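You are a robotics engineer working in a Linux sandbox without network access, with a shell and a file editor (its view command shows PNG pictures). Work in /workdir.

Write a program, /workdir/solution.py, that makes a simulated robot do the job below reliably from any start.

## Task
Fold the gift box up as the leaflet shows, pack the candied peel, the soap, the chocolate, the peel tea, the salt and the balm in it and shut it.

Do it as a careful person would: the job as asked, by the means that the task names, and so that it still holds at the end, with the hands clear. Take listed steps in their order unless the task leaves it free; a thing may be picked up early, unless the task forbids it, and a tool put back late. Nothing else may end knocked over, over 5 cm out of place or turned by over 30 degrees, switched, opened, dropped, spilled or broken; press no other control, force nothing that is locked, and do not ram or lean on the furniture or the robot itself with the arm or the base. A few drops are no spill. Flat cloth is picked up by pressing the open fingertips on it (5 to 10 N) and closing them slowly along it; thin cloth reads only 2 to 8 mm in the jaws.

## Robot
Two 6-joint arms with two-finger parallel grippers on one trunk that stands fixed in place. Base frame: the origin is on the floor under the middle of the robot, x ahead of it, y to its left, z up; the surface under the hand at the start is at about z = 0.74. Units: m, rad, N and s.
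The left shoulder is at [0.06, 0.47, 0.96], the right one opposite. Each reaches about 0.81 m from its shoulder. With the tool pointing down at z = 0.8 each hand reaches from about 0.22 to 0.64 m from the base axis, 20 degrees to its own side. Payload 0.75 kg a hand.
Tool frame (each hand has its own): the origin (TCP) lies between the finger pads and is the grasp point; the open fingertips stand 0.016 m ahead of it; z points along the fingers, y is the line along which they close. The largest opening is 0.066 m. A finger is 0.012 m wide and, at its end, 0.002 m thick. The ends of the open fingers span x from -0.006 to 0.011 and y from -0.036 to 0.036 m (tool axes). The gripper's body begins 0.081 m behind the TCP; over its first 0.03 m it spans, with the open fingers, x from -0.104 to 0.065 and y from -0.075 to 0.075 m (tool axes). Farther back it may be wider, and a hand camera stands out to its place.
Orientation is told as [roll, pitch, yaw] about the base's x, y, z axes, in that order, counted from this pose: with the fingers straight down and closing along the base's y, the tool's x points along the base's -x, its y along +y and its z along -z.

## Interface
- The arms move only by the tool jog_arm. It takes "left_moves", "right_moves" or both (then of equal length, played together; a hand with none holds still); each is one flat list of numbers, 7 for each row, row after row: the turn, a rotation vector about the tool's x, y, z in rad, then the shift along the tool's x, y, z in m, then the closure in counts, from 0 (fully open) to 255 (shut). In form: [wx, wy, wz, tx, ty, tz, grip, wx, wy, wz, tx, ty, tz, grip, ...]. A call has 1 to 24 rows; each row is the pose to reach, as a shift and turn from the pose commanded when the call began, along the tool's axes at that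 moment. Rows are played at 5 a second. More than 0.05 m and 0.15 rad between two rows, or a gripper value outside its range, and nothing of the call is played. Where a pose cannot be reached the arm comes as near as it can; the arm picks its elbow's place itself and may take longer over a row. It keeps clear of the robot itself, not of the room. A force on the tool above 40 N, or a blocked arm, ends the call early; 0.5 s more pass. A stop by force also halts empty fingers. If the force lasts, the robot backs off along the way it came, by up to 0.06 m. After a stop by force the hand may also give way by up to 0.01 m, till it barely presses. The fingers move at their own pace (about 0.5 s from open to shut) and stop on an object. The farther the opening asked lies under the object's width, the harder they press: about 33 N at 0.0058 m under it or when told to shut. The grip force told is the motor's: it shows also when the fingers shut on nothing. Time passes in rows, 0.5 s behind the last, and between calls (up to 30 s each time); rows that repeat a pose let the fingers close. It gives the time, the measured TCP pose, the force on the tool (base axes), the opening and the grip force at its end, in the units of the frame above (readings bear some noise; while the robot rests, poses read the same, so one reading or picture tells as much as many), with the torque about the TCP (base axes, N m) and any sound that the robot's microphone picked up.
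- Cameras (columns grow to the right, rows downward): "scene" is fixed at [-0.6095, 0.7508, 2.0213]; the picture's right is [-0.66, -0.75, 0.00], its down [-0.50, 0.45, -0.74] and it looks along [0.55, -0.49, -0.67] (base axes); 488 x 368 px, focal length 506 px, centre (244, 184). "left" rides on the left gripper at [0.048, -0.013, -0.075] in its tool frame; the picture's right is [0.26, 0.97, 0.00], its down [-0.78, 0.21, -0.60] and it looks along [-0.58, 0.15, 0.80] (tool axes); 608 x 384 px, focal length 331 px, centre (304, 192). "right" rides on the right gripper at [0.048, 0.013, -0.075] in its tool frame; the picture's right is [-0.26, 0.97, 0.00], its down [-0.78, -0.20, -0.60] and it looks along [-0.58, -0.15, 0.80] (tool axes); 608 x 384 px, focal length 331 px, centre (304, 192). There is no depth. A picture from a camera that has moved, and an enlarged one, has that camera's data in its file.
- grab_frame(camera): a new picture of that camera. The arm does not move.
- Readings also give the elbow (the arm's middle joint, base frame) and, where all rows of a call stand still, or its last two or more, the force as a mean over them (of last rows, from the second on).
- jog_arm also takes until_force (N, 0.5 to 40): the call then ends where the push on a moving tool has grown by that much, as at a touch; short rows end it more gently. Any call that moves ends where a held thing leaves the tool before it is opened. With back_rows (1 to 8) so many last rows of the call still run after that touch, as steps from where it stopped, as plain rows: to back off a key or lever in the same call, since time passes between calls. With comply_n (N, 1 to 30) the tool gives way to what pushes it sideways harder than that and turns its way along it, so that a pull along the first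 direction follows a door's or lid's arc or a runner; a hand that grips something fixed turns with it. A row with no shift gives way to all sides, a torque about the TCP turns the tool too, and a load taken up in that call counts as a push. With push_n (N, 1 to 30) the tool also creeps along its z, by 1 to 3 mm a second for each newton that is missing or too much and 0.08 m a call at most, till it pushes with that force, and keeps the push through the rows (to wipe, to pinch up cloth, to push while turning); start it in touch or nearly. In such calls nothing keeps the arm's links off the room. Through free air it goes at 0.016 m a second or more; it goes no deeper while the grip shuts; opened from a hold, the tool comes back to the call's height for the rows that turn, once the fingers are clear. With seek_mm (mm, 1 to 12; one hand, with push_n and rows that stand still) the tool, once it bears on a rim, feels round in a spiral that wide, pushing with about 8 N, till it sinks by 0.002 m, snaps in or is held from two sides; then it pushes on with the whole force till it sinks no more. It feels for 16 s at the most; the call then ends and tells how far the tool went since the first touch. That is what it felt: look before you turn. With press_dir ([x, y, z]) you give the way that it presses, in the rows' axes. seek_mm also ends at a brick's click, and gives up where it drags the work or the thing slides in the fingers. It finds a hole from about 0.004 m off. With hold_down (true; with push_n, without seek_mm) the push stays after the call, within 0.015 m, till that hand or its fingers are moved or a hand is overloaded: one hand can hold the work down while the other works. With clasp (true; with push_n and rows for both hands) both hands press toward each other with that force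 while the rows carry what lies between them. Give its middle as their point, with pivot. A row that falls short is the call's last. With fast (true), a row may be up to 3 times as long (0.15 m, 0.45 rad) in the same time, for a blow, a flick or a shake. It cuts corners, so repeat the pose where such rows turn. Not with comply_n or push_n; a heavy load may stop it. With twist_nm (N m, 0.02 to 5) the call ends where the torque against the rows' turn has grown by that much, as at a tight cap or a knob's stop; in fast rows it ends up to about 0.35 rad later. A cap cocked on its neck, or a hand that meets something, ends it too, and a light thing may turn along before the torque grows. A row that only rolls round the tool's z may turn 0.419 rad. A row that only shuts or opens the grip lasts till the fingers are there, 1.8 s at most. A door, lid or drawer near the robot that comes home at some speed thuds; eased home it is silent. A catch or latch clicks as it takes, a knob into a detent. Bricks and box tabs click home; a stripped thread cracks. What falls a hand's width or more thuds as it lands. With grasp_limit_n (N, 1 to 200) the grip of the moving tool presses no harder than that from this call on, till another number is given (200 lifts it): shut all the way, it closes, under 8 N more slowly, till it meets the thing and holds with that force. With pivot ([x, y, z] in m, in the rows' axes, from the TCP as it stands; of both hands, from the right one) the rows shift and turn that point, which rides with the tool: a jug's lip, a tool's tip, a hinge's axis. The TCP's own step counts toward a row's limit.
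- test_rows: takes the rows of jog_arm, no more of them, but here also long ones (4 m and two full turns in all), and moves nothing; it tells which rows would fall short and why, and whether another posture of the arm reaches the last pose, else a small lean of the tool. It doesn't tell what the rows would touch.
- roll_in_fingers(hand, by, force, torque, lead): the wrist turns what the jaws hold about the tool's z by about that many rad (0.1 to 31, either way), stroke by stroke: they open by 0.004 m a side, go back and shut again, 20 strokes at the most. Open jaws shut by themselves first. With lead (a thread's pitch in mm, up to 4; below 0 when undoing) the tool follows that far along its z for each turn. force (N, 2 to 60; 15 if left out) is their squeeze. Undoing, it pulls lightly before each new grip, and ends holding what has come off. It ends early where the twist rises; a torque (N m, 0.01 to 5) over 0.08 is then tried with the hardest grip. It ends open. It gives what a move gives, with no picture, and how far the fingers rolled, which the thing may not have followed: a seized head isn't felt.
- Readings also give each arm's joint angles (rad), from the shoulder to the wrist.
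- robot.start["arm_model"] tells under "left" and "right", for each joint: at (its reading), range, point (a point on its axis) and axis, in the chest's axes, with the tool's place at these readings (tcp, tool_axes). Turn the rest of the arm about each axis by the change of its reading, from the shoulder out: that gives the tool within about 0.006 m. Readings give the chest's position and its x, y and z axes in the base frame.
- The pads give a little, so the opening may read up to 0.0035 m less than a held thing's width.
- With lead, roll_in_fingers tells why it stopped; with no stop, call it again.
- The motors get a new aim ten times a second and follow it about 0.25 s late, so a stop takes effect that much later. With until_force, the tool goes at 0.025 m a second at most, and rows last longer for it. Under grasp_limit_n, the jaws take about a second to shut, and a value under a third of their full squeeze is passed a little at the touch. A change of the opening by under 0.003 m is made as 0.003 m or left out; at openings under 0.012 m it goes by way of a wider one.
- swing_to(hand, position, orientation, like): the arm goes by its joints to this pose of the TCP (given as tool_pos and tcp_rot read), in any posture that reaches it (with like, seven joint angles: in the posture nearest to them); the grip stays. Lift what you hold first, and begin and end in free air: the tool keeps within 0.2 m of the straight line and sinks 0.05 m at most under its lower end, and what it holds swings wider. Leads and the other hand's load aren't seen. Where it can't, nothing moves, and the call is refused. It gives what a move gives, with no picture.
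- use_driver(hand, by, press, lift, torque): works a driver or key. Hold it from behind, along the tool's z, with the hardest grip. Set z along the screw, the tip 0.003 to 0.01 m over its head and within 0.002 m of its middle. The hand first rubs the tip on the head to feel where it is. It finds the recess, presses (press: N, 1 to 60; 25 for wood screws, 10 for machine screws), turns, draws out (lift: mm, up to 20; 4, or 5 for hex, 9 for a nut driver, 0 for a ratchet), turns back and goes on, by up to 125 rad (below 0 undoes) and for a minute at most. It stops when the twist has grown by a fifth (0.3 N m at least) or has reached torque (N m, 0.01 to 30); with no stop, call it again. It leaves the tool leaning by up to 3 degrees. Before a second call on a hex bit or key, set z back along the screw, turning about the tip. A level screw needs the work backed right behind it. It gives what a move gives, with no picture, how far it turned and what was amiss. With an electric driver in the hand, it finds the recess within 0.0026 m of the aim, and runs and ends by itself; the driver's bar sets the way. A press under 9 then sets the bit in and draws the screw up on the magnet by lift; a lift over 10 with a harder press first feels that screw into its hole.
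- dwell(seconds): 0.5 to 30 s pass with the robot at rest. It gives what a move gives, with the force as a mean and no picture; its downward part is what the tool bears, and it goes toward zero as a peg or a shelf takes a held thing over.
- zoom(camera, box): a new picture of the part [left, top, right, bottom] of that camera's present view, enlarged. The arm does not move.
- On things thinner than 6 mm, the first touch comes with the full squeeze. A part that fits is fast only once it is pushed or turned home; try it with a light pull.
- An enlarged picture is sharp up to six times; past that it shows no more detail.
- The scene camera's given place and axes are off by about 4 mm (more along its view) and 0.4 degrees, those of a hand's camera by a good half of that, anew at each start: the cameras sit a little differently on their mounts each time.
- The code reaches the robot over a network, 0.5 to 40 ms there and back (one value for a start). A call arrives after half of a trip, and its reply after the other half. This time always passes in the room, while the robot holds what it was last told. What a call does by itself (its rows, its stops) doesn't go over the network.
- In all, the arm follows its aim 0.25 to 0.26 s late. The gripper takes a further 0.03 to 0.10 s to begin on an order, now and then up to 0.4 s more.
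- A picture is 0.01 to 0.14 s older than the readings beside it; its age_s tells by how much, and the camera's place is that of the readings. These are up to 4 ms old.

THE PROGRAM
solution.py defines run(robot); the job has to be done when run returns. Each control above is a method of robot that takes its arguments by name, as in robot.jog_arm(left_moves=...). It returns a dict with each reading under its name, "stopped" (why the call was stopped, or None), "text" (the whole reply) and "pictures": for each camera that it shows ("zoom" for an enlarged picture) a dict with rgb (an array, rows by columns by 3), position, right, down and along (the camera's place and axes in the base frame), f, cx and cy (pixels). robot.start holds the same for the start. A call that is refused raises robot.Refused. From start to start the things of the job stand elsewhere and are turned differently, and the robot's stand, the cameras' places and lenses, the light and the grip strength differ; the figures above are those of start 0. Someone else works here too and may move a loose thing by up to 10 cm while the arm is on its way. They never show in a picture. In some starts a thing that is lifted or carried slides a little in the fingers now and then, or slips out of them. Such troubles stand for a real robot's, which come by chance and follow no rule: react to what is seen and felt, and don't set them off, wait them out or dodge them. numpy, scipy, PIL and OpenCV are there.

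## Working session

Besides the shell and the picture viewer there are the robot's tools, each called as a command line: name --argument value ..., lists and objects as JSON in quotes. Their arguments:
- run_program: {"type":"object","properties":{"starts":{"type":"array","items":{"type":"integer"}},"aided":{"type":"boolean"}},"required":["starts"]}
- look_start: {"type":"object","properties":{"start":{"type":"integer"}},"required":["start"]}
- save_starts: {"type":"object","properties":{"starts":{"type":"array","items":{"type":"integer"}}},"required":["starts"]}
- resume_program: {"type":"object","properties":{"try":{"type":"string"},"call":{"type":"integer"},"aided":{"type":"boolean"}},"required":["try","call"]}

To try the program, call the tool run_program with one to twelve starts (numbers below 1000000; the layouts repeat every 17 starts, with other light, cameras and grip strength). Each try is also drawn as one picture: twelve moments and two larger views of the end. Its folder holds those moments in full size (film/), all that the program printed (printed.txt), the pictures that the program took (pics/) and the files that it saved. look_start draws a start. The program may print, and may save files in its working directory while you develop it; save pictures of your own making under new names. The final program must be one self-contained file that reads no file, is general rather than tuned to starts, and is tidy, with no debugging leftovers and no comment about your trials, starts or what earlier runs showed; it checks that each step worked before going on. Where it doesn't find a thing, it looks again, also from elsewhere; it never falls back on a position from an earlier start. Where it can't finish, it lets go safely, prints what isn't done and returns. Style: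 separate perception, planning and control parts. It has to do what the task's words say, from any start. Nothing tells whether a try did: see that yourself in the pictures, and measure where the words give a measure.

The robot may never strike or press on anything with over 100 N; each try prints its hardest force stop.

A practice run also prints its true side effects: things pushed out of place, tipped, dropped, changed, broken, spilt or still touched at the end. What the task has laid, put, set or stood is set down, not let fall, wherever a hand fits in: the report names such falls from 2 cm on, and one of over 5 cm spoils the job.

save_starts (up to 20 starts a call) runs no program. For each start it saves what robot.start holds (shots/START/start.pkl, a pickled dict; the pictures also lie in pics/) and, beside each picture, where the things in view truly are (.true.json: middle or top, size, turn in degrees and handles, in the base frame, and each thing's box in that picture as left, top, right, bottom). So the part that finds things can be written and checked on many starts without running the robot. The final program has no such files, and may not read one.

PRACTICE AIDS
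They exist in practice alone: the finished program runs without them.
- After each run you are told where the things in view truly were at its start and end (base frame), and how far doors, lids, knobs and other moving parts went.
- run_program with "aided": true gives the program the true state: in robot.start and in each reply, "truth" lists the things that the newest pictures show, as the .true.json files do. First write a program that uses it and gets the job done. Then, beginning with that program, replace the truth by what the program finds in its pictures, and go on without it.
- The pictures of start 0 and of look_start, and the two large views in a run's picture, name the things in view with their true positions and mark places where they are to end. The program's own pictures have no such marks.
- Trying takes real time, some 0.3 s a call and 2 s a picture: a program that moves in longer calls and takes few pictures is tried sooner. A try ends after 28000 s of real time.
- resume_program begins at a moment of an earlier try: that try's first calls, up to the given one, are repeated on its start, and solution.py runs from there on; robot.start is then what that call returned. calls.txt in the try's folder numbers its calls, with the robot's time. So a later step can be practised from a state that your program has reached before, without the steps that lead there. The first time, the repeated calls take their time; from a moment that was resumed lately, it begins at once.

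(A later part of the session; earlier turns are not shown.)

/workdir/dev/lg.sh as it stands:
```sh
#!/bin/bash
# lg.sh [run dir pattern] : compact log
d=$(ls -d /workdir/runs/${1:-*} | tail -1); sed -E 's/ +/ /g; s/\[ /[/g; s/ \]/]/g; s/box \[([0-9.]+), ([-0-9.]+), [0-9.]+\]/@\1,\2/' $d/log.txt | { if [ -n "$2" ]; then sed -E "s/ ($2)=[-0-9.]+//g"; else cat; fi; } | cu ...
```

```bash
cd /workdir && cat src/e_job.py
```

```text
# ======================================================================
# Planning: the job, step by step
# ======================================================================

EAR_PLACE = vec(0.368, 0.21, 0.0)
FRONT_PLACE = vec(0.36, 0.025, 0.0)
LID_PLACE = vec(0.415, 0.03, 0.0)
PACKING_PLACE = vec(0.36, -0.02, 0.0)
FRONT = ("front wall", "wall top", "inner wall")
FRONT_STATES = [(0, 0, 60), (20, 0, 55), (36, 5, 52), (52, 32, 72), (90, 85, 95)]
RISING_STATES = [(0, 0), (6, 14), (44, 10)]
SHUTTING_STATES = [(44, 12, 58), (48, 32, 58), (51, 51, 60), (88, 78, 87), (88, 93, 87)]
TRAY = {"left side": 89, "right side": 89, "left front ear": 90, "right front ear": 90}
ROLL_COURSE = [(0, 55), (8, 80), (13, 105), (25, 120), (60, 120)]
RIDGE_Y, RIDGE_Z = -0.0765, 0.0595
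FORMER_X = 0.068
BACKSTOP_Y = HALF_Y + CARD / 2 + 0.0015
SLOTS = {False: [(0.056, -0.024), (-0.056, -0.024), (0.0, 0.034)],
         True: [(0.057, 0.032), (-0.057, 0.032), (0.0, -0.023)]}
GIFT_SPOTS = sorted((vec(x, y, TABLE) for x in np.arange(0.28, 0.73, 0.04) for y in np.arange(-0.54, -0.05, 0.04)),
                    key=lambda spot: apart(spot, (0.4, -0.26)))
GRASP_HEIGHT, GRASP_FORCE, HOVER = 0.007, 4, 0.022


def in_radians(degrees):
    return {name: rad(angle) for name, angle in degrees.items()}


def past_leaflet(points):
    """How far the points reach into the room ahead that is left to the leaflet."""
    points = points[points[:, 1] < 0.23]
    return np.max(points[:, 0] - 0.595 - 0.3 * (points[:, 2] - TABLE), initial=-1.0)


def free_slot(gift, taken):
    """The first slot for a gift of that shape that is clear of the places taken, or else the least crowded."""
    return max(SLOTS[gift.round], key=lambda slot: min([0.04] + [apart(slot, place) for place in taken]))


def lies_at(slot, places):
    return any(apart(slot, place) < 0.015 for place in places)


class Job(Moves):
    """The leaflet's steps, each tried until it is seen to be done."""

    # ---- the sides and their ears ----

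    def fold_sides(self):
        shift = vec(0.335, 0.145 - 0.09 * self.box.place[2], 0) - self.box.point(-HALF_X, 0.04)
        allowed = max(past_leaflet(self.box.corners()), 0)
        shift[0] -= max(past_leaflet(self.box.moved(shift).corners()) - allowed, 0)
        for name, place in (("left side", self.box.moved(shift).place), ("right side", FOLDING_PLACE)):
            self.bring_to(place)
            self.fold_flat_panel(name, place)

    def square_side(self, name, end=146.5):
        """Presses a side down into the box, farther than a stroke takes it, so that it stays upright."""
        arm, crease = self.arms["left"], Crease(self.box, name, 0.03)

        def on_side(degrees):
            along = leaning(-crease.out, np.interp(degrees, (78, 135), (14, 5)))
            return hand_pose(crease.point(degrees, 0.045, CARD / 2 + 0.002), along, self.box.way(1, 0))

        start, force = shifted(on_side(min(crease.fold, 76)), 0.012 * crease.out), 10
        self.go_over("left", start, 0)
        self.move("left", [start])
        self.note(f"  beside {self.box.local(apply(arm.tool, TIP)) * 1000}")
        self.move("left", [on_side(a) for a in np.linspace(78, end, 8)], 0.04)
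        for _ in range(12):
            self.move("left", [Step(push=-force * UP)] * 3)
            force = np.clip(force + 0.7 * (end - crease.angle_of(apply(arm.tool, TIP))), 0, 34)
            self.note(f"  side {crease.angle_of(apply(arm.tool, TIP)):.1f} next {force:.0f} {self.box.local(apply(arm.tool, TIP)) * 1000}")
        self.move("left", [Step(arm.tool, push=0)] + [on_side(a) for a in np.linspace(140, 80, 6)] + [start], 0.05)

    def check_sides(self, *names):
        """Looks at those creases from where both sides and all four ears are in sight."""
        self.survey("left", -0.04, 0.045, names, 0.33, way=self.box.way(0.4, -1))

    def square_sides(self):
        self.bring_to(EAR_PLACE)
        for name in ("left side", "right side"):
            ears = [ear for ear in NAMES if PANELS[ear][0] == name]
            for _ in tries(3, f"the {name} would not stand upright"):
                self.bring_to(EAR_PLACE, 0.03, 12)
                with self.attempt():
                    self.hold_blank(0, -0.11)
                    self.square_side(name)
                    self.box = self.box.folded(in_radians({name: 87} | dict.fromkeys(ears, -12)))
                self.check_sides(name, *ears)
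                self.note(name)
                if self.box.fold(name) > 83:
                    break

    def hold_blank(self, x, y):
        """The right hand presses there on the part of the blank that still lies flat, unless it does so already."""
        right = self.arms["right"]
        if not right.push.any() or apart(right.tool[:3, 3], self.box.point(x, y)) > 0.04:
            self.park("left")
            self.press("right", x, y, 15, 38)

    def fold_ear(self, name, end=155):
        """Grips an ear, turns it well past square, holds it there and brings it back to where it rests."""
        wall, (x, y), _, _ = PANELS[name]
        across, along = np.sign(x), np.sign(y)

        def states(*degrees):
            return [self.box.folded({wall: rad(89.5), name: rad(a)}) for a in np.linspace(*degrees, 8)]

        there, back = states(max(self.box.fold(name), -22), end), states(end, rest_after(end) - 4)
        grip = self.take("left", name, (across * 0.131, along * 0.119, 0), (-across, 0), there, 20)
        self.move("left", [grip.on(box) for box in there], 0.05)
        self.make_good("left", grip.on(there[-1]))
        self.body.wait(6.0)
        self.note("  turned")
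        self.box = self.box.folded({name: back[-1].angles[name]})
        self.move("left", [grip.on(box) for box in back], 0.05)
        self.let_go("left")

    def fold_ears(self):
        for name, hold in (("left back ear", -0.06), ("right back ear", -0.06), ("right front ear", -0.06),
                           ("left front ear", 0.07)):
            for _ in tries(4, f"the {name} would not fold"):
                self.bring_to(EAR_PLACE, 0.03, 12)
                with self.attempt():
                    self.hold_blank(hold, -0.175)
                    self.fold_ear(name)
                self.check_sides(name)
                self.note(name)
                if self.box.fold(name) > 83:
                    break
        self.park("right")

    # ---- the front wall ----

    def front(self, wall, top, inner):
        return self.box.folded(in_radians(dict(zip(FRONT, (wall, top, inner)))))

    def raise_front_wall(self):
        """Grips the inner wall and lifts the front wall by it, long enough for its crease to set."""
        wall, inner = self.box.fold("front wall"), self.box.fold("inner wall")
        there = [self.front(a, 0, b) for a, b in np.linspace((wall, inner), (70, 46), 9)]
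        back = [self.front(a, 0, b) for a, b in np.linspace((70, 46), (40, 54), 4)]
        grip = self.take("right", "inner wall", (-0.05, -0.185, 0), (0, 1), there, 20)
        self.move("right", [grip.on(box) for box in there], 0.05)
        self.make_good("right", grip.on(there[-1]))
        self.body.wait(6.0)
        self.note("  raised")
        self.move("right", [grip.on(box) for box in back], 0.05)
        self.box = back[-1]
        self.let_go("right")

    def under_front_wall(self, degrees, force=0, off=0.0):
        """The open right hand with its lower fingertip on the front wall, folded by that angle."""
        crease, inward = Crease(self.box, "front wall", FORMER_X), self.box.way(0, 1)
        tip = crease.point(degrees, 0.053 - 0.0003 * self.box.fold("wall top"), CARD / 2 + off)
        return Step(hand_pose(tip, leaning(inward, 52), inward, pad_end(-1, OPEN)), OPEN,
                    force * crease.way(degrees + 90))

    def former(self, top, inner):
        """One fingertip on the upright front wall and the other on the inner wall, with its creases so folded."""
        box, inward = self.front(90, top, inner), self.box.way(0, 1)
        tip = Crease(box, "front wall", FORMER_X).point(90, 0.033)
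        span = Crease(box, "inner wall", FORMER_X).point(inner, 0.026) - tip
        lean = np.clip(np.degrees(np.arctan2(span @ UP, span @ inward)), -3, 52)
        gap = min(np.linalg.norm(span), OPEN)
        return Step(hand_pose(tip, leaning(inward, lean), inward, pad_end(-1, gap)), gap,
                    5 * inward - 3 * np.sin(rad(top + inner)) * UP)

    def roll_front_wall(self):
        """One finger stands the front wall up against the ears; the other then draws the inner wall over and down."""
        right, wall = self.arms["right"], self.box.fold("front wall")
        under = self.under_front_wall(wall, off=0.006).tool
        start = shifted(under, -0.05 * under[:3, 2])
        self.body.limit_grip("right", 30)
        self.go_over("right", start, OPEN)
        self.move("right", [start])
        self.make_good("right", start, within=0.002)
        self.move("right", [under], 0.05)
        self.note("  ready")
        self.move("right", [self.under_front_wall(a, f) for a, f in np.linspace((wall, 1), (94, 6), 8)], 0.04)
        self.box = self.box.moved(self.box.way(0, self.box.local(apply(right.tool, pad_end(-1, right.width)))[1]
                                               + HALF_Y + CARD / 2))
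        self.note(f"  up {self.box.place * 1000}")
        self.move("right", [self.former(*ROLL_COURSE[0])], 0.03)
        for first, last in zip(ROLL_COURSE, ROLL_COURSE[1:]):
            self.move("right", [self.former(*state) for state in np.linspace(first, last, 8)], 0.04)
            self.note(f"  formed {np.round(last[:3])}")
        self.move("right", [Step(width=0)] * 8)
        self.body.wait(3.0)
        self.note("  squeezed")
        self.check_front_held()
        self.move("right", [Step(right.tool, push=0)], 0.02)
        self.box = self.front(90, 35, 128).folded(in_radians(TRAY))

    def check_front_held(self):
        if not 0.005 < self.arms["right"].width < 0.024:
            raise Failed("the front wall is not between the fingers")

    def press_tabs_home(self):
        """The left fingers press on the wall's top, beside the right ones that hold it folded, till the tabs click."""
        self.survey("left", -0.03, 0.01, distance=0.3, slope=54)
        self.note("  seen")
        self.check_front_held()
        T = hand_pose(self.box.point(-0.078, RIDGE_Y, RIDGE_Z), leaning(self.box.way(0.18, -1), 31), self.box.way(1, 0))
        away = shifted(T, self.box.way(0, 0.06, 0.05))
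        self.go_over("left", away, 0)
        self.move("left", [shifted(T, 0.012 * UP)])
        self.make_good("left", shifted(T, 0.012 * UP))
        self.move("left", [shifted(self.arms["left"].goal, -0.012 * UP)], 0.02)
        clicks = self.body.clicks
        self.move("left", [Step(push=-force * UP) for force in (5, 10, 15)], 0.02)
        for _ in range(4):
            for squeeze, force in ((30, 15), (14, 24), (8, 29), (5, 32)):
                self.body.limit_grip("right", squeeze)
                self.move("left", [Step(push=-force * UP)] * 10)
                self.note(f"  squeeze {squeeze} push {force}")
            if self.body.clicks > clicks:
                break
        self.body.wait(4.0)
        self.move("left", [Step(self.arms["left"].tool, push=0), shifted(T, 0.012 * UP), away])
        self.let_go("right", 0.03)

    def fold_front(self):
        self.fold_flat_panel("inner wall", EAR_PLACE)
        for k in tries(5, "the front wall would not lock"):
            self.bring_to(FRONT_PLACE, 0.009)
            with self.attempt():
                self.press("left", 0, 0.04, 15, 35)
                self.survey("right", 0, -0.1, ["inner wall"] if self.box.fold("front wall") < 28 else ())
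                self.note("front held")
                for _ in range(3):
                    if self.box.fold("front wall") > 28:
                        self.roll_front_wall()
                        self.press_tabs_home()
                        break
                    self.raise_front_wall()
                    self.survey("right", 0, -0.07, ["front wall", "inner wall"])
                    self.note("front raised")
            self.park("right")
            self.survey("left", 0, -0.04, guesses=[self.front(*state) for state in FRONT_STATES], slope=58)
            self.note("front")
            if self.box.fold("front wall") > 84 and (self.body.clicks or k > 1):
                break
        self.box = self.front(*FRONT_STATES[-1]).folded(in_radians(TRAY))
        self.firm = (*FRONT, *TRAY)

    # ---- the back wall and the lid ----

    def crease_lid(self):
        """Creases the lid's wings and its flap while the lid still lies on the table."""
        for name in ("left lid wing", "right lid wing", "lid flap"):
            self.bring_to(LID_PLACE, 0.016, 5)
            self.fold_flat_panel(name, LID_PLACE)

    def hold_by_ridge(self):
        """The back of a right finger, which cannot dig in as a tip does, presses on the front wall's top."""
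        T = hand_pose(self.box.point(0, RIDGE_Y + 0.008, RIDGE_Z), leaning(self.box.way(0, 1), 62), self.box.way(0, 1))
        self.go_over("right", T, 0, 0.14)
        self.move("right", [shifted(T, 0.012 * UP)])
        self.make_good("right", shifted(T, 0.012 * UP))
        down = shifted(self.arms["right"].goal, -0.012 * UP)
        self.move("right", [down, Step(push=-6 * UP), Step(push=-12 * UP)], 0.03)

    def back(self, wall, lid, flap=None):
        return self.box.folded(in_radians({"back wall": wall, "lid": lid} | ({"lid flap": flap} if flap else {})))

    def from_behind(self, point, lean):
        """The left hand's pose with its shut fingertips at that point, pointing toward the box's front."""
        return hand_pose(point, leaning(self.box.way(0, -1), lean), self.box.way(0, 1, -1))

    def behind_lid(self, wall, lid, radius, lean=72):
        return self.from_behind(Crease(self.back(wall, lid), "lid").point(lid, radius, CARD / 2 + 0.002), lean)

    def lift_lid(self):
        """Lifts the lid by its flap, so that it stays far enough off the table for a finger to get under it."""
        there = [self.back(0.3 * a, 0.7 * a) for a in np.linspace(self.box.fold("back wall", "lid"), 46, 6)]
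        back = [self.back(0.3 * a, 0.7 * a) for a in np.linspace(46, 18, 4)]
        grip = self.take("left", "lid flap", (0.0, 0.315, 0), (0, -1), there)
        self.move("left", [grip.on(box) for box in there], 0.08)
        self.make_good("left", grip.on(there[-1]), within=0.003)
        self.body.wait(5.0)
        self.note("  lifted")
        self.move("left", [grip.on(box) for box in back], 0.08)
        self.box = back[-1]
        self.let_go("left")
        self.note("  let go")

    def push_back_wall_up(self):
        """The left fingers get under the lid, work down to its crease and push the back wall upright."""
        scoop = [self.from_behind(self.box.point(0, y, z), lean) for y, z, lean in
                 ((0.315, 0.012, 45), (0.272, 0.012, 45), (0.258, 0.06, 70), (0.215, 0.07, 75), (0.165, 0.06, 72))]
< truncated lines 294-339 >
...it has."""
        gifts, unseen = {}, GIFT_SPOTS
        while unseen and len(gifts) < len(names):
            slope = int(np.interp(apart(unseen[0], SHOULDER["right"]), (0.22, 0.38), (82, 66)))
            view = self.view_of("right", unseen[0], distance, slope=slope)
            for gift in find_gifts(view, unseen[0], 0.25, names, self.box).values():
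                gifts = {name: other for name, other in gifts.items() if apart(other.foot, gift.foot) > 0.03}
                gifts[gift.name] = gift
            unseen = [spot for spot in unseen[1:] if apart(spot, unseen[0]) > 0.2 or not view.shows(spot, 0.05)]
        return gifts

    def grasp_pose(self, foot, way, lean):
        """The right hand round a gift, leaning toward `way` and closing across it."""
        return hand_pose(foot + GRASP_HEIGHT * UP, leaning(way, lean), np.cross(UP, way))

    def can_grasp(self, foot, way, lean, others):
        """Whether the arm reaches that grasp, with the hand clear of the leaflet, the box and the other gifts."""
        T = self.grasp_pose(foot, way, lean)
        corners = apply(T, np.vstack(hand_hulls(OPEN)))
        tips = [apply(T, pad_end(side, OPEN + 0.008)) for side in (1, -1)]
        return (all(self.arms["right"].at_ease(shifted(T, height * UP)) for height in (0, 0.08))
                and past_leaflet(corners) < max(past_leaflet(foot[None]) + 0.03, 0)
                and not any(self.box.holds(corner, 0.004) for corner in corners if corner[2] < TABLE + RIDGE_Z + 0.006)
                and all(other.gap_to(tip) > 0.008 for other in others for tip in tips))

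    def plain_grasp(self, gift, others):
        """The way and lean of a grasp with which the gift can go into the box, if there is room for one."""
        out = outward("right", gift.foot)
        ways = [turn(rad(a) * UP) @ out for a in range(-120, 121, 30)] if gift.round else [gift.along, -gift.along]
        grasps = [(way, lean) for lean in (12, 18) for way in sorted(ways, key=lambda way: -way @ out)]
        return next((grasp for grasp in grasps if self.can_grasp(gift.foot, *grasp, others)), None)

    def glance(self, gift, T):
        """The gift as it is seen from close over the grasp T or, where the light blinds that view, from beside it."""
        hovers = [T @ pose(p=shift) for shift in ((0, 0, -0.07), (0, 0.04, -0.11), (0, -0.04, -0.11))]
        self.go_over("right", hovers[0], OPEN)
        for hover in filter(self.arms["right"].reaches, hovers):
            self.move("right", [hover])
            seen = find_gifts(self.body.look("right"), gift.foot, 0.02, [gift.name]).get(gift.name)
            self.note_gift(gift, seen)
            if seen and apart(seen.foot, gift.foot) < 0.022:
                return seen
        raise Failed(f"the {gift.name} is no longer where it was")

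    def lower(self, T, speed):
        """The right hand, close over the pose T, comes down to it; tells whether nothing lay in its way."""
        arm = self.arms["right"]
        self.make_good("right", shifted(T, HOVER * UP))
        self.move("right", [shifted(arm.goal, -HOVER * UP)], speed)
        return arm.tool[2, 3] < arm.goal[2, 3] + 0.008

    def pick(self, gift, way, lean):
        """Checks where the gift lies, grips it and tells how high the fingertips are over its foot."""
        arm, seen = self.arms["right"], self.glance(gift, self.grasp_pose(gift.foot, way, lean))
        if not gift.round:
            way = max((s * a for a in (seen.along, np.cross(UP, seen.along)) for s in (1, -1)), key=lambda a: a @ way)
        T = self.grasp_pose(seen.foot, way, lean)
        self.body.limit_grip("right", GRASP_FORCE)
        self.move("right", [shifted(T, HOVER * UP)], 0.1)
        if not self.lower(T, 0.05):
            raise Failed(f"the fingers came down on the {gift.name}")
        self.make_good("right", T)
        self.move("right", [Step(width=0)] * 9)
        self.note("  picked")
        if not gift.kind.width - 0.005 < arm.width < gift.kind.length + 0.003:
            raise Failed(f"the {gift.name} is not in the fingers")
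        return apply(arm.tool, TIP)[2] - TABLE

    def set_down(self, foot, way, lean, height, over):
        """Carries the held gift at the height `over`, sets it down and lets it go."""
        arm = self.arms["right"]
        T = shifted(self.grasp_pose(foot, way, lean), (height - GRASP_HEIGHT - 0.0005) * UP)
        self.go_over("right", T, None, over)
        self.move("right", [shifted(T, HOVER * UP)], 0.08)
        if not self.holds_gift():
            raise Failed("the gift slipped out of the fingers")
        if self.lower(T, 0.04):
            self.make_good("right", T, ways=(0, 0, 1))
        self.note("  down")
        self.move("right", [Step(width=min(arm.width + 0.007, OPEN))] * 5)
        self.move("right", [shifted(arm.goal, 0.02 * UP)], 0.05)

    def holds_gift(self):
        return self.arms["right"].grip == 0 and self.arms["right"].width > 0.03

    def transfer(self, gift, way, lean, foot, new_way, over):
        """Takes a gift to another place; where the way there is barred, it goes back to its old one."""
        height = self.pick(gift, way, lean)
        try:
            self.set_down(foot, new_way, lean, height, over)
        finally:
            if self.holds_gift():
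                self.set_down(gift.foot, way, lean, height, over)

    def fetch(self, gift, others):
        """Brings a gift that lies far out or hemmed in to a free spot near by, where a plain grasp takes it."""
        out = outward("right", gift.foot)
        ways = [turn(rad(a) * UP) @ gift.along for a in range(0, 360, 30 if gift.round else 90)]
        ways.sort(key=lambda way: -way @ out)
        grasps = [(way, lean) for lean in (12, 18, 24, 28, 34, 40, 0) for way in ways]
        spots = [vec(x, y, TABLE) for x in np.arange(0.34, 0.53, 0.03) for y in np.arange(-0.42, -0.2, 0.03)]
        spots = [spot for spot in sorted(spots, key=lambda spot: apart(spot, gift.foot))
                 if apart(spot, gift.foot) > 0.05 and all(apart(spot, other.foot) > 0.08 for other in others)]
        for way, lean in (grasp for grasp in grasps if self.can_grasp(gift.foot, *grasp, others)):
            for spot, R in product(spots, [turn(rad(a) * UP) for a in (0, 40, -40, 80, -80)]):
                there = Gift(gift.name, spot, R @ gift.along)
                if self.can_grasp(spot, R @ way, lean, others) and self.plain_grasp(there, others):
                    self.transfer(gift, way, lean, spot, R @ way, 0.06)
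                    return there
        raise Failed(f"the {gift.name} is out of reach")

    def stow(self, gift, others, slot):
        """Takes a gift from among the others to that slot of the box."""
        if not self.plain_grasp(gift, others):
            gift = self.fetch(gift, others)
        way, lean = self.plain_grasp(gift, others)
        self.transfer(gift, way, lean, self.box.point(*slot, CARD / 2), self.box.way(1, 0), 0.095)

    def pack(self):
        """A gift is packed once it is seen in the box, or was taken there and stays gone from the table."""
        self.park("left")
        loose, filled, inside = {}, {}, self.look_into_box()
        for count, name in enumerate(GIFTS):
            for k in tries(9, f"the {name} could not be packed"):
                if name not in loose:
                    loose = self.look_for_gifts(list(GIFTS)[count:] if k < 4 else [name], (0.38, 0.3, 0.43)[k % 3])
                if name in loose:
                    others, loose = loose, {}
                    gift = others.pop(name)
                    filled.pop(name, None)
                    slot = filled[name] = free_slot(gift, [*inside, *filled.values()])
                    with self.attempt():
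                        self.stow(gift, others.values(), slot)
                        loose = others
                    before, inside = inside, self.look_into_box()
                    if len(inside) > count or (lies_at(slot, inside) and not lies_at(slot, before)):
                        break
                elif name in filled and k >= 3:
                    print(f"The {name} is no longer on the table, but its label was not seen in the box.")
                    break

    # ---- shutting ----

    def tilt_lid_over(self, end=62):
        """The left fingers stand the back wall up and push the lid over, till its flap hangs above the front wall."""
        wall, lid = self.box.fold("back wall"), self.box.fold("lid")
        near = shifted(self.behind_lid(wall, lid, 0.052), self.box.way(0, 0.01))
        far = shifted(near, self.box.way(0, 0.08))
        self.go_over("left", shifted(far, self.box.way(0, 0.02)), 0, 0.17)
        self.move("left", [far, near], 0.1)
        course = np.r_[np.linspace((wall, lid, 0.052), (89, max(lid, 28), 0.052), 5),
                       np.linspace((89, max(lid, 28), 0.052), (89, end, 0.08), 5)[1:]]
        self.move("left", [self.behind_lid(*state) for state in course], 0.05)
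        self.note("  tilted")
        self.box = self.back(89, end)

    def leave_ridge(self):
        here = self.arms["right"].tool
        self.move("right", [Step(here, push=0)] + [shifted(here, self.box.way(0, y, z)) for y, z in
                                                   ((-0.004, 0.005), (-0.06, 0.01), (-0.07, 0.12))], 0.08)

    def tucker(self, lid, flap, off=0.0, force=0):
        """The open right hand astride the flap's crease: one fingertip on the lid, the other on the flap."""
        box = self.back(90, lid, flap)
        upper = Crease(box, "lid").point(lid, 0.127)
        span = upper - Crease(box, "lid flap").point(flap, 0.03, CARD / 2 + off)
        gap = min(np.linalg.norm(span), OPEN)
        return Step(hand_pose(upper, np.cross(span, box.way(1, 0)), span, pad_end(1, gap)), gap, box.way(0, force))

    def on_lid(self, lid):
        """The open right hand with just one fingertip on the lid."""
        point, inward = Crease(self.back(90, lid), "lid").point(lid, 0.127), self.box.way(0, 1)
        return Step(hand_pose(point, leaning(inward, 20), inward, pad_end(1, 0.06)), 0.06, 0)

    def take_over_lid(self):
        """The right hand comes down astride the flap's crease and holds the lid in the left one's stead."""
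        lid, flap = self.box.fold("back wall", "lid") - 90, self.box.fold("lid flap")
        steps = [self.tucker(a, flap, 0.006) for a in np.linspace(max(lid - 2, 54), max(lid + 2, 64), 4)]
        over = shifted(steps[0].tool, 0.015 * UP)
        self.go_over("right", over, steps[0].width, 0.17)
        self.move("right", [over])
        self.make_good("right", over, within=0.002)
        self.move("right", steps, 0.05)
        self.note("  on lid")

    def feel_back_wall(self):
        """Learns from the left fingers, which lie against the back wall, how far the box has slid."""
        y = self.box.local(apply(self.arms["left"].tool, TIP))[1]
        self.box = self.box.moved(self.box.way(0, y - BACKSTOP_Y))

    def back_the_box(self):
        """The left fingers leave the lid and stand against the back wall, to take what the flap pushes back."""
        left, T = self.arms["left"], self.from_behind(self.box.point(0, BACKSTOP_Y, 0.047), 70)
        near = shifted(T, self.box.way(0, 0.03))
        self.move("left", [shifted(left.tool, self.box.way(0, 0.02, 0.01)),
                           shifted(near, self.box.way(0, 0.005, 0.04)), near], 0.08)
        self.make_good("left", near, within=0.002)
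        self.note("  behind")
        self.move("left", [shifted(left.goal, self.box.way(0, -0.03))], 0.03)
        self.make_good("left", T, ways=(0, 1, 0), within=0.002)
        self.feel_back_wall()
        self.note("  backstop")

    def tuck_flap(self, peak=106):
        """Bends the flap under and lowers the lid till the flap's edge is behind the front wall."""
        right = self.arms["right"]
        for lid, flap, force in ((65, 80, 1), (66, peak, 2)):
            self.move("right", [self.tucker(lid, flap, force=force)], 0.03)
            self.feel_back_wall()
            step = self.tucker(lid, flap)
            self.make_good("right", step.tool, pad_end(-1, step.width), (0, 1, 1), 0.0015)
            self.note(f"  tuck {lid} {flap}")
        lead = right.goal[:3, 3] - step.tool[:3, 3]
        steps = self.tucker(71, peak), self.tucker(76, peak - 4)
        self.move("right", [Step(shifted(step.tool, lead), step.width) for step in steps], 0.03)
        self.note("  in")

    def press_lid_home(self):
        right, shut = self.arms["right"], self.on_lid(91)
        self.move("right", [self.on_lid(76), self.on_lid(84), shut], 0.03)
        self.make_good("right", shut.tool, pad_end(1, shut.width), (0, 0, 1))
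        self.body.wait(8.0)
        self.note("  down")
        self.leave_lid()
        self.note("  left off")
        self.move("right", [shifted(right.goal, 0.005 * UP), shifted(right.goal, 0.04 * UP)], 0.02)
        self.move("right", [shifted(right.goal, self.box.way(0, -0.08, 0.03))], 0.08)
        self.note("  right off")

    def shut(self):
        for _ in tries(4, "the lid would not stay shut"):
            with self.attempt():
                if self.box.fold("back wall", "lid") < 155:
                    self.hold_by_ridge()
                    self.tilt_lid_over()
                    self.leave_ridge()
                    self.survey("right", 0, -0.02, ["lid"], 0.36, slope=50)
                    self.note("half shut")
                    self.take_over_lid()
                    self.back_the_box()
                    self.tuck_flap()
                else:
                    self.go_over("right", self.on_lid(76).tool, self.on_lid(76).width, 0.15)
                self.press_lid_home()
            self.leave_lid()
            self.park("left")
            self.body.wait(5.0)
            self.survey("right", 0, 0, ["back wall", "lid"], 0.32, [self.back(*state) for state in SHUTTING_STATES],
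                        way=self.box.way(1, 0), slope=58)
            self.note("shut")
            if self.box.fold("back wall", "lid") > 175:
                break
        self.park("right")


STEPS = {"finding the flat box": Job.get_bearings, "folding the sides up": Job.fold_sides,
         "squaring the sides": Job.square_sides, "folding the ears in": Job.fold_ears,
         "folding and locking the front wall": Job.fold_front, "creasing the lid's wings and flap": Job.crease_lid,
         "raising the back wall": Job.raise_back_wall, "packing the gifts": Job.pack, "shutting the lid": Job.shut}


def run(robot):
    job, left = Job(Body(robot)), list(STEPS)
    try:
        while left:
            STEPS[left[0]](job)
            del left[0]
        print("The box is folded, packed and shut.")
    except (Failed, robot.Refused) as why:
        print(f"Stopped because {why}. Not done: {', '.join(left)}.")
        with suppress(Failed, robot.Refused):
            job.stand_off()
```

```bash
cd /workdir && for s in 400 401 402 403 404 405 406 407; do echo == $s; dev/lg.sh 113_start$s | grep -E "ear:|side:" | cut -c1-230; done | head -120
```

```text
== 400
[286] left side: (364.9,205.1,0.9) RS=79 LS=89 LBE=-11 LFE=-12 sh=0.95 | @0.362,0.207 y1 t0 RS=79.1 LS=88 LBE=-12.6 RFE=-1.3 LFE=-12.7
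[306] right side: (365.0,205.4,1.0) RS=91 LS=89 RBE=-23 LBE=-12 RFE=-23 LFE=-12 sh=0.94 | @0.362,0.207 y1 t0 RS=90.5 LS=88 LBE=-12.6 RFE=-22.1 LFE=-12.7
[333] left back ear: (363.8,206.5,1.4) RS=92 LS=89 RBE=-23 LBE=82 RFE=-22 LFE=-12 sh=0.96 | @0.361,0.209 y2 t0 LS=88.3 LBE=87.9 RFE=-22.1 LFE=-12.7
[355] left back ear: (362.1,207.9,1.9) RS=92 LS=89 RBE=-23 LBE=81 RFE=-23 LFE=-12 sh=0.95 | @0.359,0.21 y2 t0 RS=90.5 LS=88.3 LBE=87.5 RFE=-22.1 LFE=-12.7
[375] left back ear: (361.7,207.8,1.8) RS=91 LS=89 RBE=-23 LBE=82 RFE=-23 LFE=-12 sh=0.91 | @0.36,0.21 y2 t0 RS=90.5 LS=88.3 LBE=86.8 RFE=-22.1 LFE=-12.7 FW=-0.9
[393] left back ear: (361.9,207.9,1.9) RS=91 LS=89 RBE=-23 LBE=81 RFE=-22 LFE=-12 sh=0.94 | @0.359,0.21 y2 t0 LS=88.3 LBE=87.7 RFE=-22.1 LFE=-12.7 FW=-1
== 401
[261] left side: (360.3,206.1,3.8) RS=81 LS=88 LBE=-10 LFE=-10 sh=0.97 | @0.357,0.204 y4 t0 RS=80.4 LS=87.5 LBE=-11 LFE=-10.8
[282] right side: (360.6,206.3,3.8) RS=91 LS=88 RBE=-21 LBE=-10 RFE=-22 LFE=-10 sh=0.95 | @0.357,0.204 y4 t0 RS=90.4 LS=87.5 LBE=-11 RFE=-21.2 LFE=-10.8
[312] left back ear: (359.9,206.2,4.1) RS=91 LS=88 RBE=-21 LBE=82 RFE=-22 LFE=-10 sh=0.96 | @0.356,0.205 y4 t0 LS=87.8 LBE=86.5 RFE=-21.2 LFE=-10.8
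[329] left back ear: (358.8,207.3,4.4) RS=91 LS=88 RBE=-21 LBE=83 RFE=-22 LFE=-10 sh=0.96 | @0.355,0.205 y4 t0 RS=90.4 LS=87.8 LBE=86.8 RFE=-21.2 LFE=-10.8
[349] right back ear: (358.1,208.2,4.7) RS=90 LS=88 RBE=87 LBE=83 RFE=-21 LFE=-10 sh=0.93 | @0.354,0.206 y5 t0 LS=87.7 LBE=86.8 RFE=-21.2 LFE=-10.8
[367] right front ear: (354.9,209.3,5.6) RS=89 LS=88 RBE=87 LBE=83 RFE=88 LFE=-10 sh=0.97 | @0.351,0.207 y6 t0 LS=87.7 LBE=86.8 RFE=87.2 LFE=-10.8 FW=-0.8
[392] left front ear: (353.0,210.9,4.8) RS=86 LS=91 RBE=87 LBE=83 RFE=89 LFE=82 sh=0.76 | @0.351,0.208 y5 t0 RS=88.3 LS=88.1 LBE=86.8 RFE=87.2 LFE=86.7 FW=-1.3
[414] left front ear: (356.2,213.5,3.9) RS=86 LS=90 RBE=87 LBE=83 RFE=90 LFE=82 sh=0.76 | @0.354,0.21 y5 t0 RS=88.3 LS=87.2 LBE=86.8 RFE=87.2 LFE=87.2 FW=-1.2
[436] left front ear: (361.0,216.9,2.2) RS=86 LS=89 RBE=87 LBE=83 RFE=91 LFE=82 sh=0.78 | @0.359,0.214 y3 t0 RS=88.3 LS=86.3 LBE=86.8 RFE=87.2 LFE=87.4 FW=-0.9
[454] left front ear: (365.2,219.6,0.6) RS=86 LS=89 RBE=87 LBE=83 RFE=91 LFE=82 sh=0.77 | @0.364,0.216 y1 t0 RS=88.3 LS=86.2 LBE=86.8 RFE=87.2 LFE=87.6
== 402
[303] left side: (356.8,204.8,1.2) RS=78 LS=91 LBE=-11 LFE=-10 sh=0.83 | @0.359,0.206 y1 t0 RS=80.1 LS=88.3 LBE=-12.8 LFE=-12.8
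[324] right side: (357.0,205.9,1.3) RS=92 LS=91 RBE=-30 LBE=-11 RFE=-30 LFE=-11 sh=0.84 | @0.359,0.207 y1 t0 RS=92.1 LS=88.2 LBE=-12.8 RFE=-28.1 LFE=-12.8
[349] left back ear: (355.8,206.8,1.5) RS=92 LS=91 RBE=-29 LBE=86 RFE=-30 LFE=-11 sh=0.85 | @0.358,0.208 y2 t0 RS=92 LS=88.6 LBE=86.8 RFE=-28.1 LFE=-12.7
[368] right back ear: (354.9,207.5,1.8) RS=88 LS=91 RBE=87 LBE=86 RFE=-30 LFE=-11 sh=0.83 | @0.357,0.208 y2 t0 RS=88.6 LS=88.6 LBE=86.8 RFE=-28 LFE=-12.7
[388] right front ear: (349.1,209.5,4.1) RS=87 LS=89 RBE=87 LBE=85 RFE=89 LFE=-12 sh=0.98 | @0.349,0.211 y4 t0 LS=88.5 RBE=86.1 LBE=86.8 RFE=88.2 LFE=-12.7 FW=-1.2
[416] left front ear: (351.2,212.1,3.1) RS=87 LS=90 RBE=87 LBE=85 RFE=90 LFE=82 sh=0.92 | @0.352,0.213 y3 t0 RS=87.1 LS=88.9 LBE=86.8 RFE=88.2 LFE=87
[435] left front ear: (350.4,212.2,2.7) RS=85 LS=91 RBE=87 LBE=84 RFE=92 LFE=82 sh=0.81 | @0.352,0.213 y3 t0 RS=87.1 LS=88.5 LBE=86.8 RFE=88.2 LFE=87.4 FW=-0.8
[453] left front ear: (354.2,214.3,1.6) RS=85 LS=90 RBE=87 LBE=84 RFE=92 LFE=82 sh=0.84 | @0.356,0.215 y2 t0 RS=87.1 LS=87.7 LBE=86.8 RFE=88.2 LFE=87.2 FW=-1.2
[471] left front ear: (358.4,217.2,0.1) RS=85 LS=90 RBE=87 LBE=84 RFE=92 LFE=82 sh=0.82 | @0.36,0.218 y1 t0 RS=87.1 LS=87.1 LBE=86.8 RFE=88.2 LFE=87.5 FW=-1
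== 403
[284] left side: (369.2,204.8,3.2) RS=82 LS=91 LBE=-15 LFE=-15 sh=0.87 | @0.375,0.203 y3 t0 RS=82.7 LS=89.1 LBE=-16.4 LFE=-16.2
[305] right side: (369.2,205.3,3.3) RS=91 LS=91 RBE=-24 LBE=-15 RFE=-23 LFE=-15 sh=0.87 | @0.374,0.203 y3 t0 RS=90.6 LS=89.1 LBE=-16.4 RFE=-22.5 LFE=-16.2
[331] left back ear: (367.7,205.9,3.5) RS=91 LS=91 RBE=-24 LBE=83 RFE=-23 LFE=-16 sh=0.86 | @0.373,0.204 y4 t0 LS=89.4 LBE=87.1 RFE=-22.5 LFE=-16.1
[353] right back ear: (368.1,206.0,3.6) RS=90 LS=91 RBE=87 LBE=83 RFE=-23 LFE=-16 sh=0.90 | @0.373,0.205 y4 t0 LS=89.4 LBE=87.1 RFE=-22.5 LFE=-16.1
[377] right front ear: (366.1,206.8,4.1) RS=87 LS=91 RBE=87 LBE=82 RFE=88 LFE=-15 sh=0.87 | @0.371,0.205 y4 t0 LS=89.4 LBE=87.1 RFE=86.9 LFE=-16.1 FW=-1.2
[403] left front ear: (366.1,207.0,4.0) RS=87 LS=91 RBE=87 LBE=82 RFE=88 LFE=82 sh=0.88 | @0.371,0.205 y4 t0 RS=88.4 LS=89.2 LBE=87.1 RFE=86.9 LFE=86.7
[426] left front ear: (365.5,206.8,3.9) RS=87 LS=91 RBE=87 LBE=81 RFE=90 LFE=82 sh=0.85 | @0.371,0.205 y4 t0 RS=88.4 LBE=87.1 RFE=86.9 LFE=86.9
[443] left front ear: (365.7,207.0,3.7) RS=87 LS=91 RBE=87 LBE=81 RFE=89 LFE=82 sh=0.83 | @0.371,0.205 y4 t0 RS=88.3 LS=88.6 LBE=87.1 RFE=86.9 LFE=87.1
[461] left front ear: (366.1,207.4,3.6) RS=87 LS=91 RBE=87 LBE=81 RFE=90 LFE=82 sh=0.81 | @0.372,0.205 y4 t0 RS=88.3 LS=88.4 LBE=87.1 RFE=86.9 LFE=86.9 FW=-0.7
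== 404
[276] left side: (368.5,209.9,-0.2) RS=77 LS=88 LBE=-11 LFE=-11 sh=0.93 | @0.369,0.21 y0 t0 RS=76.4 LS=87.7 LBE=-12 RFE=-1.3 LFE=-11.8
[297] right side: (368.3,209.9,-0.1) RS=91 LS=88 RBE=-19 LBE=-11 RFE=-20 LFE=-11 sh=0.93 | @0.368,0.21 y0 t0 RS=90 LS=87.7 LBE=-12 RFE=-19.3 LFE=-11.8
[322] left back ear: (366.3,211.3,-0.2) RS=90 LS=91 RBE=-20 LBE=85 RFE=-21 LFE=-9 sh=0.80 | @0.368,0.211 y0 t0 LS=88.1 LBE=86.7 RFE=-19.2 LFE=-11.8
[341] right back ear: (365.0,211.9,0.1) RS=88 LS=90 RBE=87 LBE=85 RFE=-22 LFE=-9 sh=0.83 | @0.367,0.211 y1 t0 LS=88 LBE=86.7 RFE=-19.2 LFE=-11.8
[362] right front ear: (361.2,213.2,2.0) RS=87 LS=89 RBE=87 LBE=84 RFE=90 LFE=-11 sh=0.97 | @0.361,0.214 y2 t0 LS=88 LBE=86.7 RFE=87.9 LFE=-11.8 FW=-1
[387] left front ear: (358.7,213.6,1.8) RS=86 LS=91 RBE=87 LBE=84 RFE=91 LFE=82 sh=0.82 | @0.361,0.213 y2 t0 RS=87.3 LS=88.4 LBE=86.7 RFE=87.9 LFE=86.8 FW=-1.1
[410] left front ear: (361.1,214.7,1.2) RS=86 LS=90 RBE=87 LBE=84 RFE=92 LFE=82 sh=0.85 | @0.363,0.214 y2 t0 RS=87.3 LS=88 LBE=86.7 RFE=87.9 LFE=87.3 FW=-0.9
[435] left front ear: (362.2,213.9,1.6) RS=87 LS=88 RBE=87 LBE=84 RFE=91 LFE=89 sh=0.96 | @0.362,0.214 y2 t0 RS=87.3 LS=87.6 LBE=86.7 RFE=87.9 LFE=86.8 FW=-1.3
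== 405
[239] left side: (364.4,203.7,2.7) RS=77 LS=88 LBE=-10 LFE=-10 sh=0.92 | @0.36,0.204 y3 t0 RS=77.3 LS=87.6 LBE=-11.5 RFE=-1 LFE=-11.4
[260] right side: (364.4,203.6,2.7) RS=91 LS=88 RBE=-23 LBE=-10 RFE=-23 LFE=-10 sh=0.95 | @0.36,0.204 y3 t0 RS=90.6 LS=87.6 LBE=-11.5 RFE=-22.2 LFE=-11.4
[285] left back ear: (362.2,206.3,3.3) RS=91 LS=89 RBE=-23 LBE=83 RFE=-23 LFE=-10 sh=0.94 | @0.357,0.207 y4 t0 LS=88 LBE=86.7 RFE=-22.2 LFE=-11.4
[301] left back ear: (359.6,207.5,3.2) RS=90 LS=91 RBE=-23 LBE=86 RFE=-24 LFE=-8 sh=0.78 | @0.357,0.207 y4 t0 LS=88 LBE=86 RFE=-22.1 LFE=-11.4 FW=-0.9
[317] right back ear: (358.5,208.6,3.7) RS=89 LS=90 RBE=87 LBE=86 RFE=-24 LFE=-8 sh=0.75 | @0.355,0.208 y5 t0 LS=87.9 LBE=86 RFE=-22.1 LFE=-11.4
[342] right front ear: (351.2,210.0,6.4) RS=87 LS=89 RBE=87 LBE=86 RFE=88 LFE=-10 sh=0.94 | @0.346,0.21 y7 t0 LS=87.9 LBE=86 RFE=88 LFE=-11.3 FW=-1.2
[367] left front ear: (348.8,211.6,6.1) RS=85 LS=91 RBE=87 LBE=85 RFE=89 LFE=82 sh=0.78 | @0.346,0.21 y7 t0 RS=87.1 LS=88.3 LBE=86 RFE=88 LFE=87.4 FW=-0.7
[389] left front ear: (350.9,212.9,5.4) RS=86 LS=90 RBE=87 LBE=85 RFE=90 LFE=82 sh=0.84 | @0.348,0.212 y7 t0 RS=87.1 LS=87.5 LBE=86 RFE=88 LFE=87.1
[409] left front ear: (354.1,215.1,4.2) RS=85 LS=89 RBE=87 LBE=85 RFE=90 LFE=82 sh=0.78 | @0.351,0.214 y5 t0 RS=87.1 LS=86.8 LBE=86 RFE=87.9 LFE=87.8
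[431] left front ear: (355.2,216.4,3.5) RS=85 LS=90 RBE=87 LBE=85 RFE=91 LFE=82 sh=0.79 | @0.352,0.215 y5 t0 RS=87.1 LS=87.2 LBE=86 RFE=87.9 LFE=87.6
== 406
[254] left side: (358.9,206.0,2.6) RS=80 LS=89 LBE=-11 LFE=-11 sh=0.95 | @0.357,0.203 y2 t0 RS=79.3 LS=87.8 LBE=-12.4 RFE=-1.2 LFE=-12.2
[275] right side: (358.7,205.8,2.7) RS=90 LS=89 RBE=-18 LBE=-11 RFE=-19 LFE=-11 sh=0.95 | @0.357,0.204 y2 t0 RS=89.6 LS=87.8 LBE=-12.4 RFE=-17.8 LFE=-12.2
[303] left back ear: (358.0,207.7,3.0) RS=90 LS=89 RBE=-18 LBE=82 RFE=-18 LFE=-11 sh=0.95 | @0.356,0.205 y3 t0 LS=88.2 LBE=87 RFE=-17.8 LFE=-12.2
[322] left back ear: (357.6,207.8,3.0) RS=90 LS=89 RBE=-17 LBE=82 RFE=-18 LFE=-11 sh=0.97 | @0.356,0.206 y3 t0 LS=88.2 LBE=86.5 RFE=-17.8 LFE=-12.1
[345] left back ear: (357.3,208.6,2.2) RS=89 LS=90 RBE=-18 LBE=85 RFE=-20 LFE=-9 sh=0.81 | @0.358,0.205 y2 t0 LS=87.6 LBE=86.1 RFE=-17.8 LFE=-12.1 FW=-1.2
[366] right back ear: (357.3,208.5,3.1) RS=91 LS=88 RBE=87 LBE=85 RFE=-18 LFE=-10 sh=0.93 | @0.356,0.206 y3 t0 LS=87.6 LBE=86.1 RFE=-17.8 LFE=-12.1
[386] right front ear: (353.3,210.3,4.2) RS=88 LS=88 RBE=87 LBE=84 RFE=87 LFE=-10 sh=0.95 | @0.352,0.208 y4 t0 LS=87.6 LBE=86.1 RFE=87.4 LFE=-12.1 FW=-1.4 IW=0.7
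[410] left front ear: (354.9,212.1,3.3) RS=88 LS=90 RBE=87 LBE=84 RFE=88 LFE=82 sh=0.92 | @0.354,0.209 y3 t0 RS=88.5 LS=88.5 LBE=86.1 RFE=87.4 LFE=87.5 FW=-1
[428] left front ear: (357.4,213.9,2.2) RS=87 LS=90 RBE=87 LBE=84 RFE=89 LFE=82 sh=0.85 | @0.357,0.211 y2 t0 RS=88.5 LS=87.8 LBE=86.1 RFE=87.4 LFE=87.8 FW=-1.3
[448] left front ear: (361.3,214.4,1.8) RS=89 LS=87 RBE=87 LBE=83 RFE=89 LFE=88 sh=0.94 | @0.36,0.212 y1 t0 RS=88.5 LS=86.7 LBE=86.1 RFE=87.4 LFE=87.3 FW=-0.8
== 407
[271] left side: (367.2,209.6,-0.1) RS=79 LS=87 LBE=-8 LFE=-6 sh=0.91 | @0.365,0.21 y0 t0 RS=79.1 LS=86.9 LBE=-9.6 RFE=-1.2 LFE=-9.5
[292] right side: (366.7,210.2,-0.0) RS=91 LS=87 RBE=-23 LBE=-8 RFE=-23 LFE=-6 sh=0.94 | @0.365,0.21 y1 t0 RS=90.5 LS=86.9 LBE=-9.6 RFE=-22.1 LFE=-9.5
[320] left back ear: (364.0,211.8,0.8) RS=92 LS=88 RBE=-22 LBE=82 RFE=-23 LFE=-6 sh=0.95 | @0.362,0.212 y1 t0 LS=87.2 LBE=87.7 RFE=-22.1 LFE=-9.5
[337] left back ear: (364.0,211.8,0.8) RS=92 LS=88 RBE=-22 LBE=83 RFE=-23 LFE=-6 sh=0.93 | @0.362,0.212 y1 t0 LS=87.2 LBE=86.6 RFE=-22.1 LFE=-9.5
[352] right back ear: (362.7,212.9,1.2) RS=90 LS=88 RBE=87 LBE=83 RFE=-23 LFE=-6 sh=0.91 | @0.361,0.212 y2 t0 LS=87.2 LBE=86.6 RFE=-22 LFE=-9.5
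[372] right front ear: (358.6,214.1,2.4) RS=89 LS=88 RBE=87 LBE=83 RFE=89 LFE=-6 sh=0.94 | @0.357,0.214 y3 t0 LS=87.1 LBE=86.6 RFE=87.1 LFE=-9.5
[396] left front ear: (357.5,215.4,1.7) RS=87 LS=90 RBE=87 LBE=83 RFE=90 LFE=82 sh=0.79 | @0.357,0.214 y3 t0 RS=88.8 LS=87.5 LBE=86.6 RFE=87.1 LFE=87.5 FW=-1.3
[418] left front ear: (360.7,216.0,1.2) RS=89 LS=87 RBE=87 LBE=82 RFE=89 LFE=89 sh=0.96 | @0.359,0.216 y2 t0 RS=88.8 LS=86.4 LBE=86.6 RFE=87 LFE=87.7 FW=-1
```

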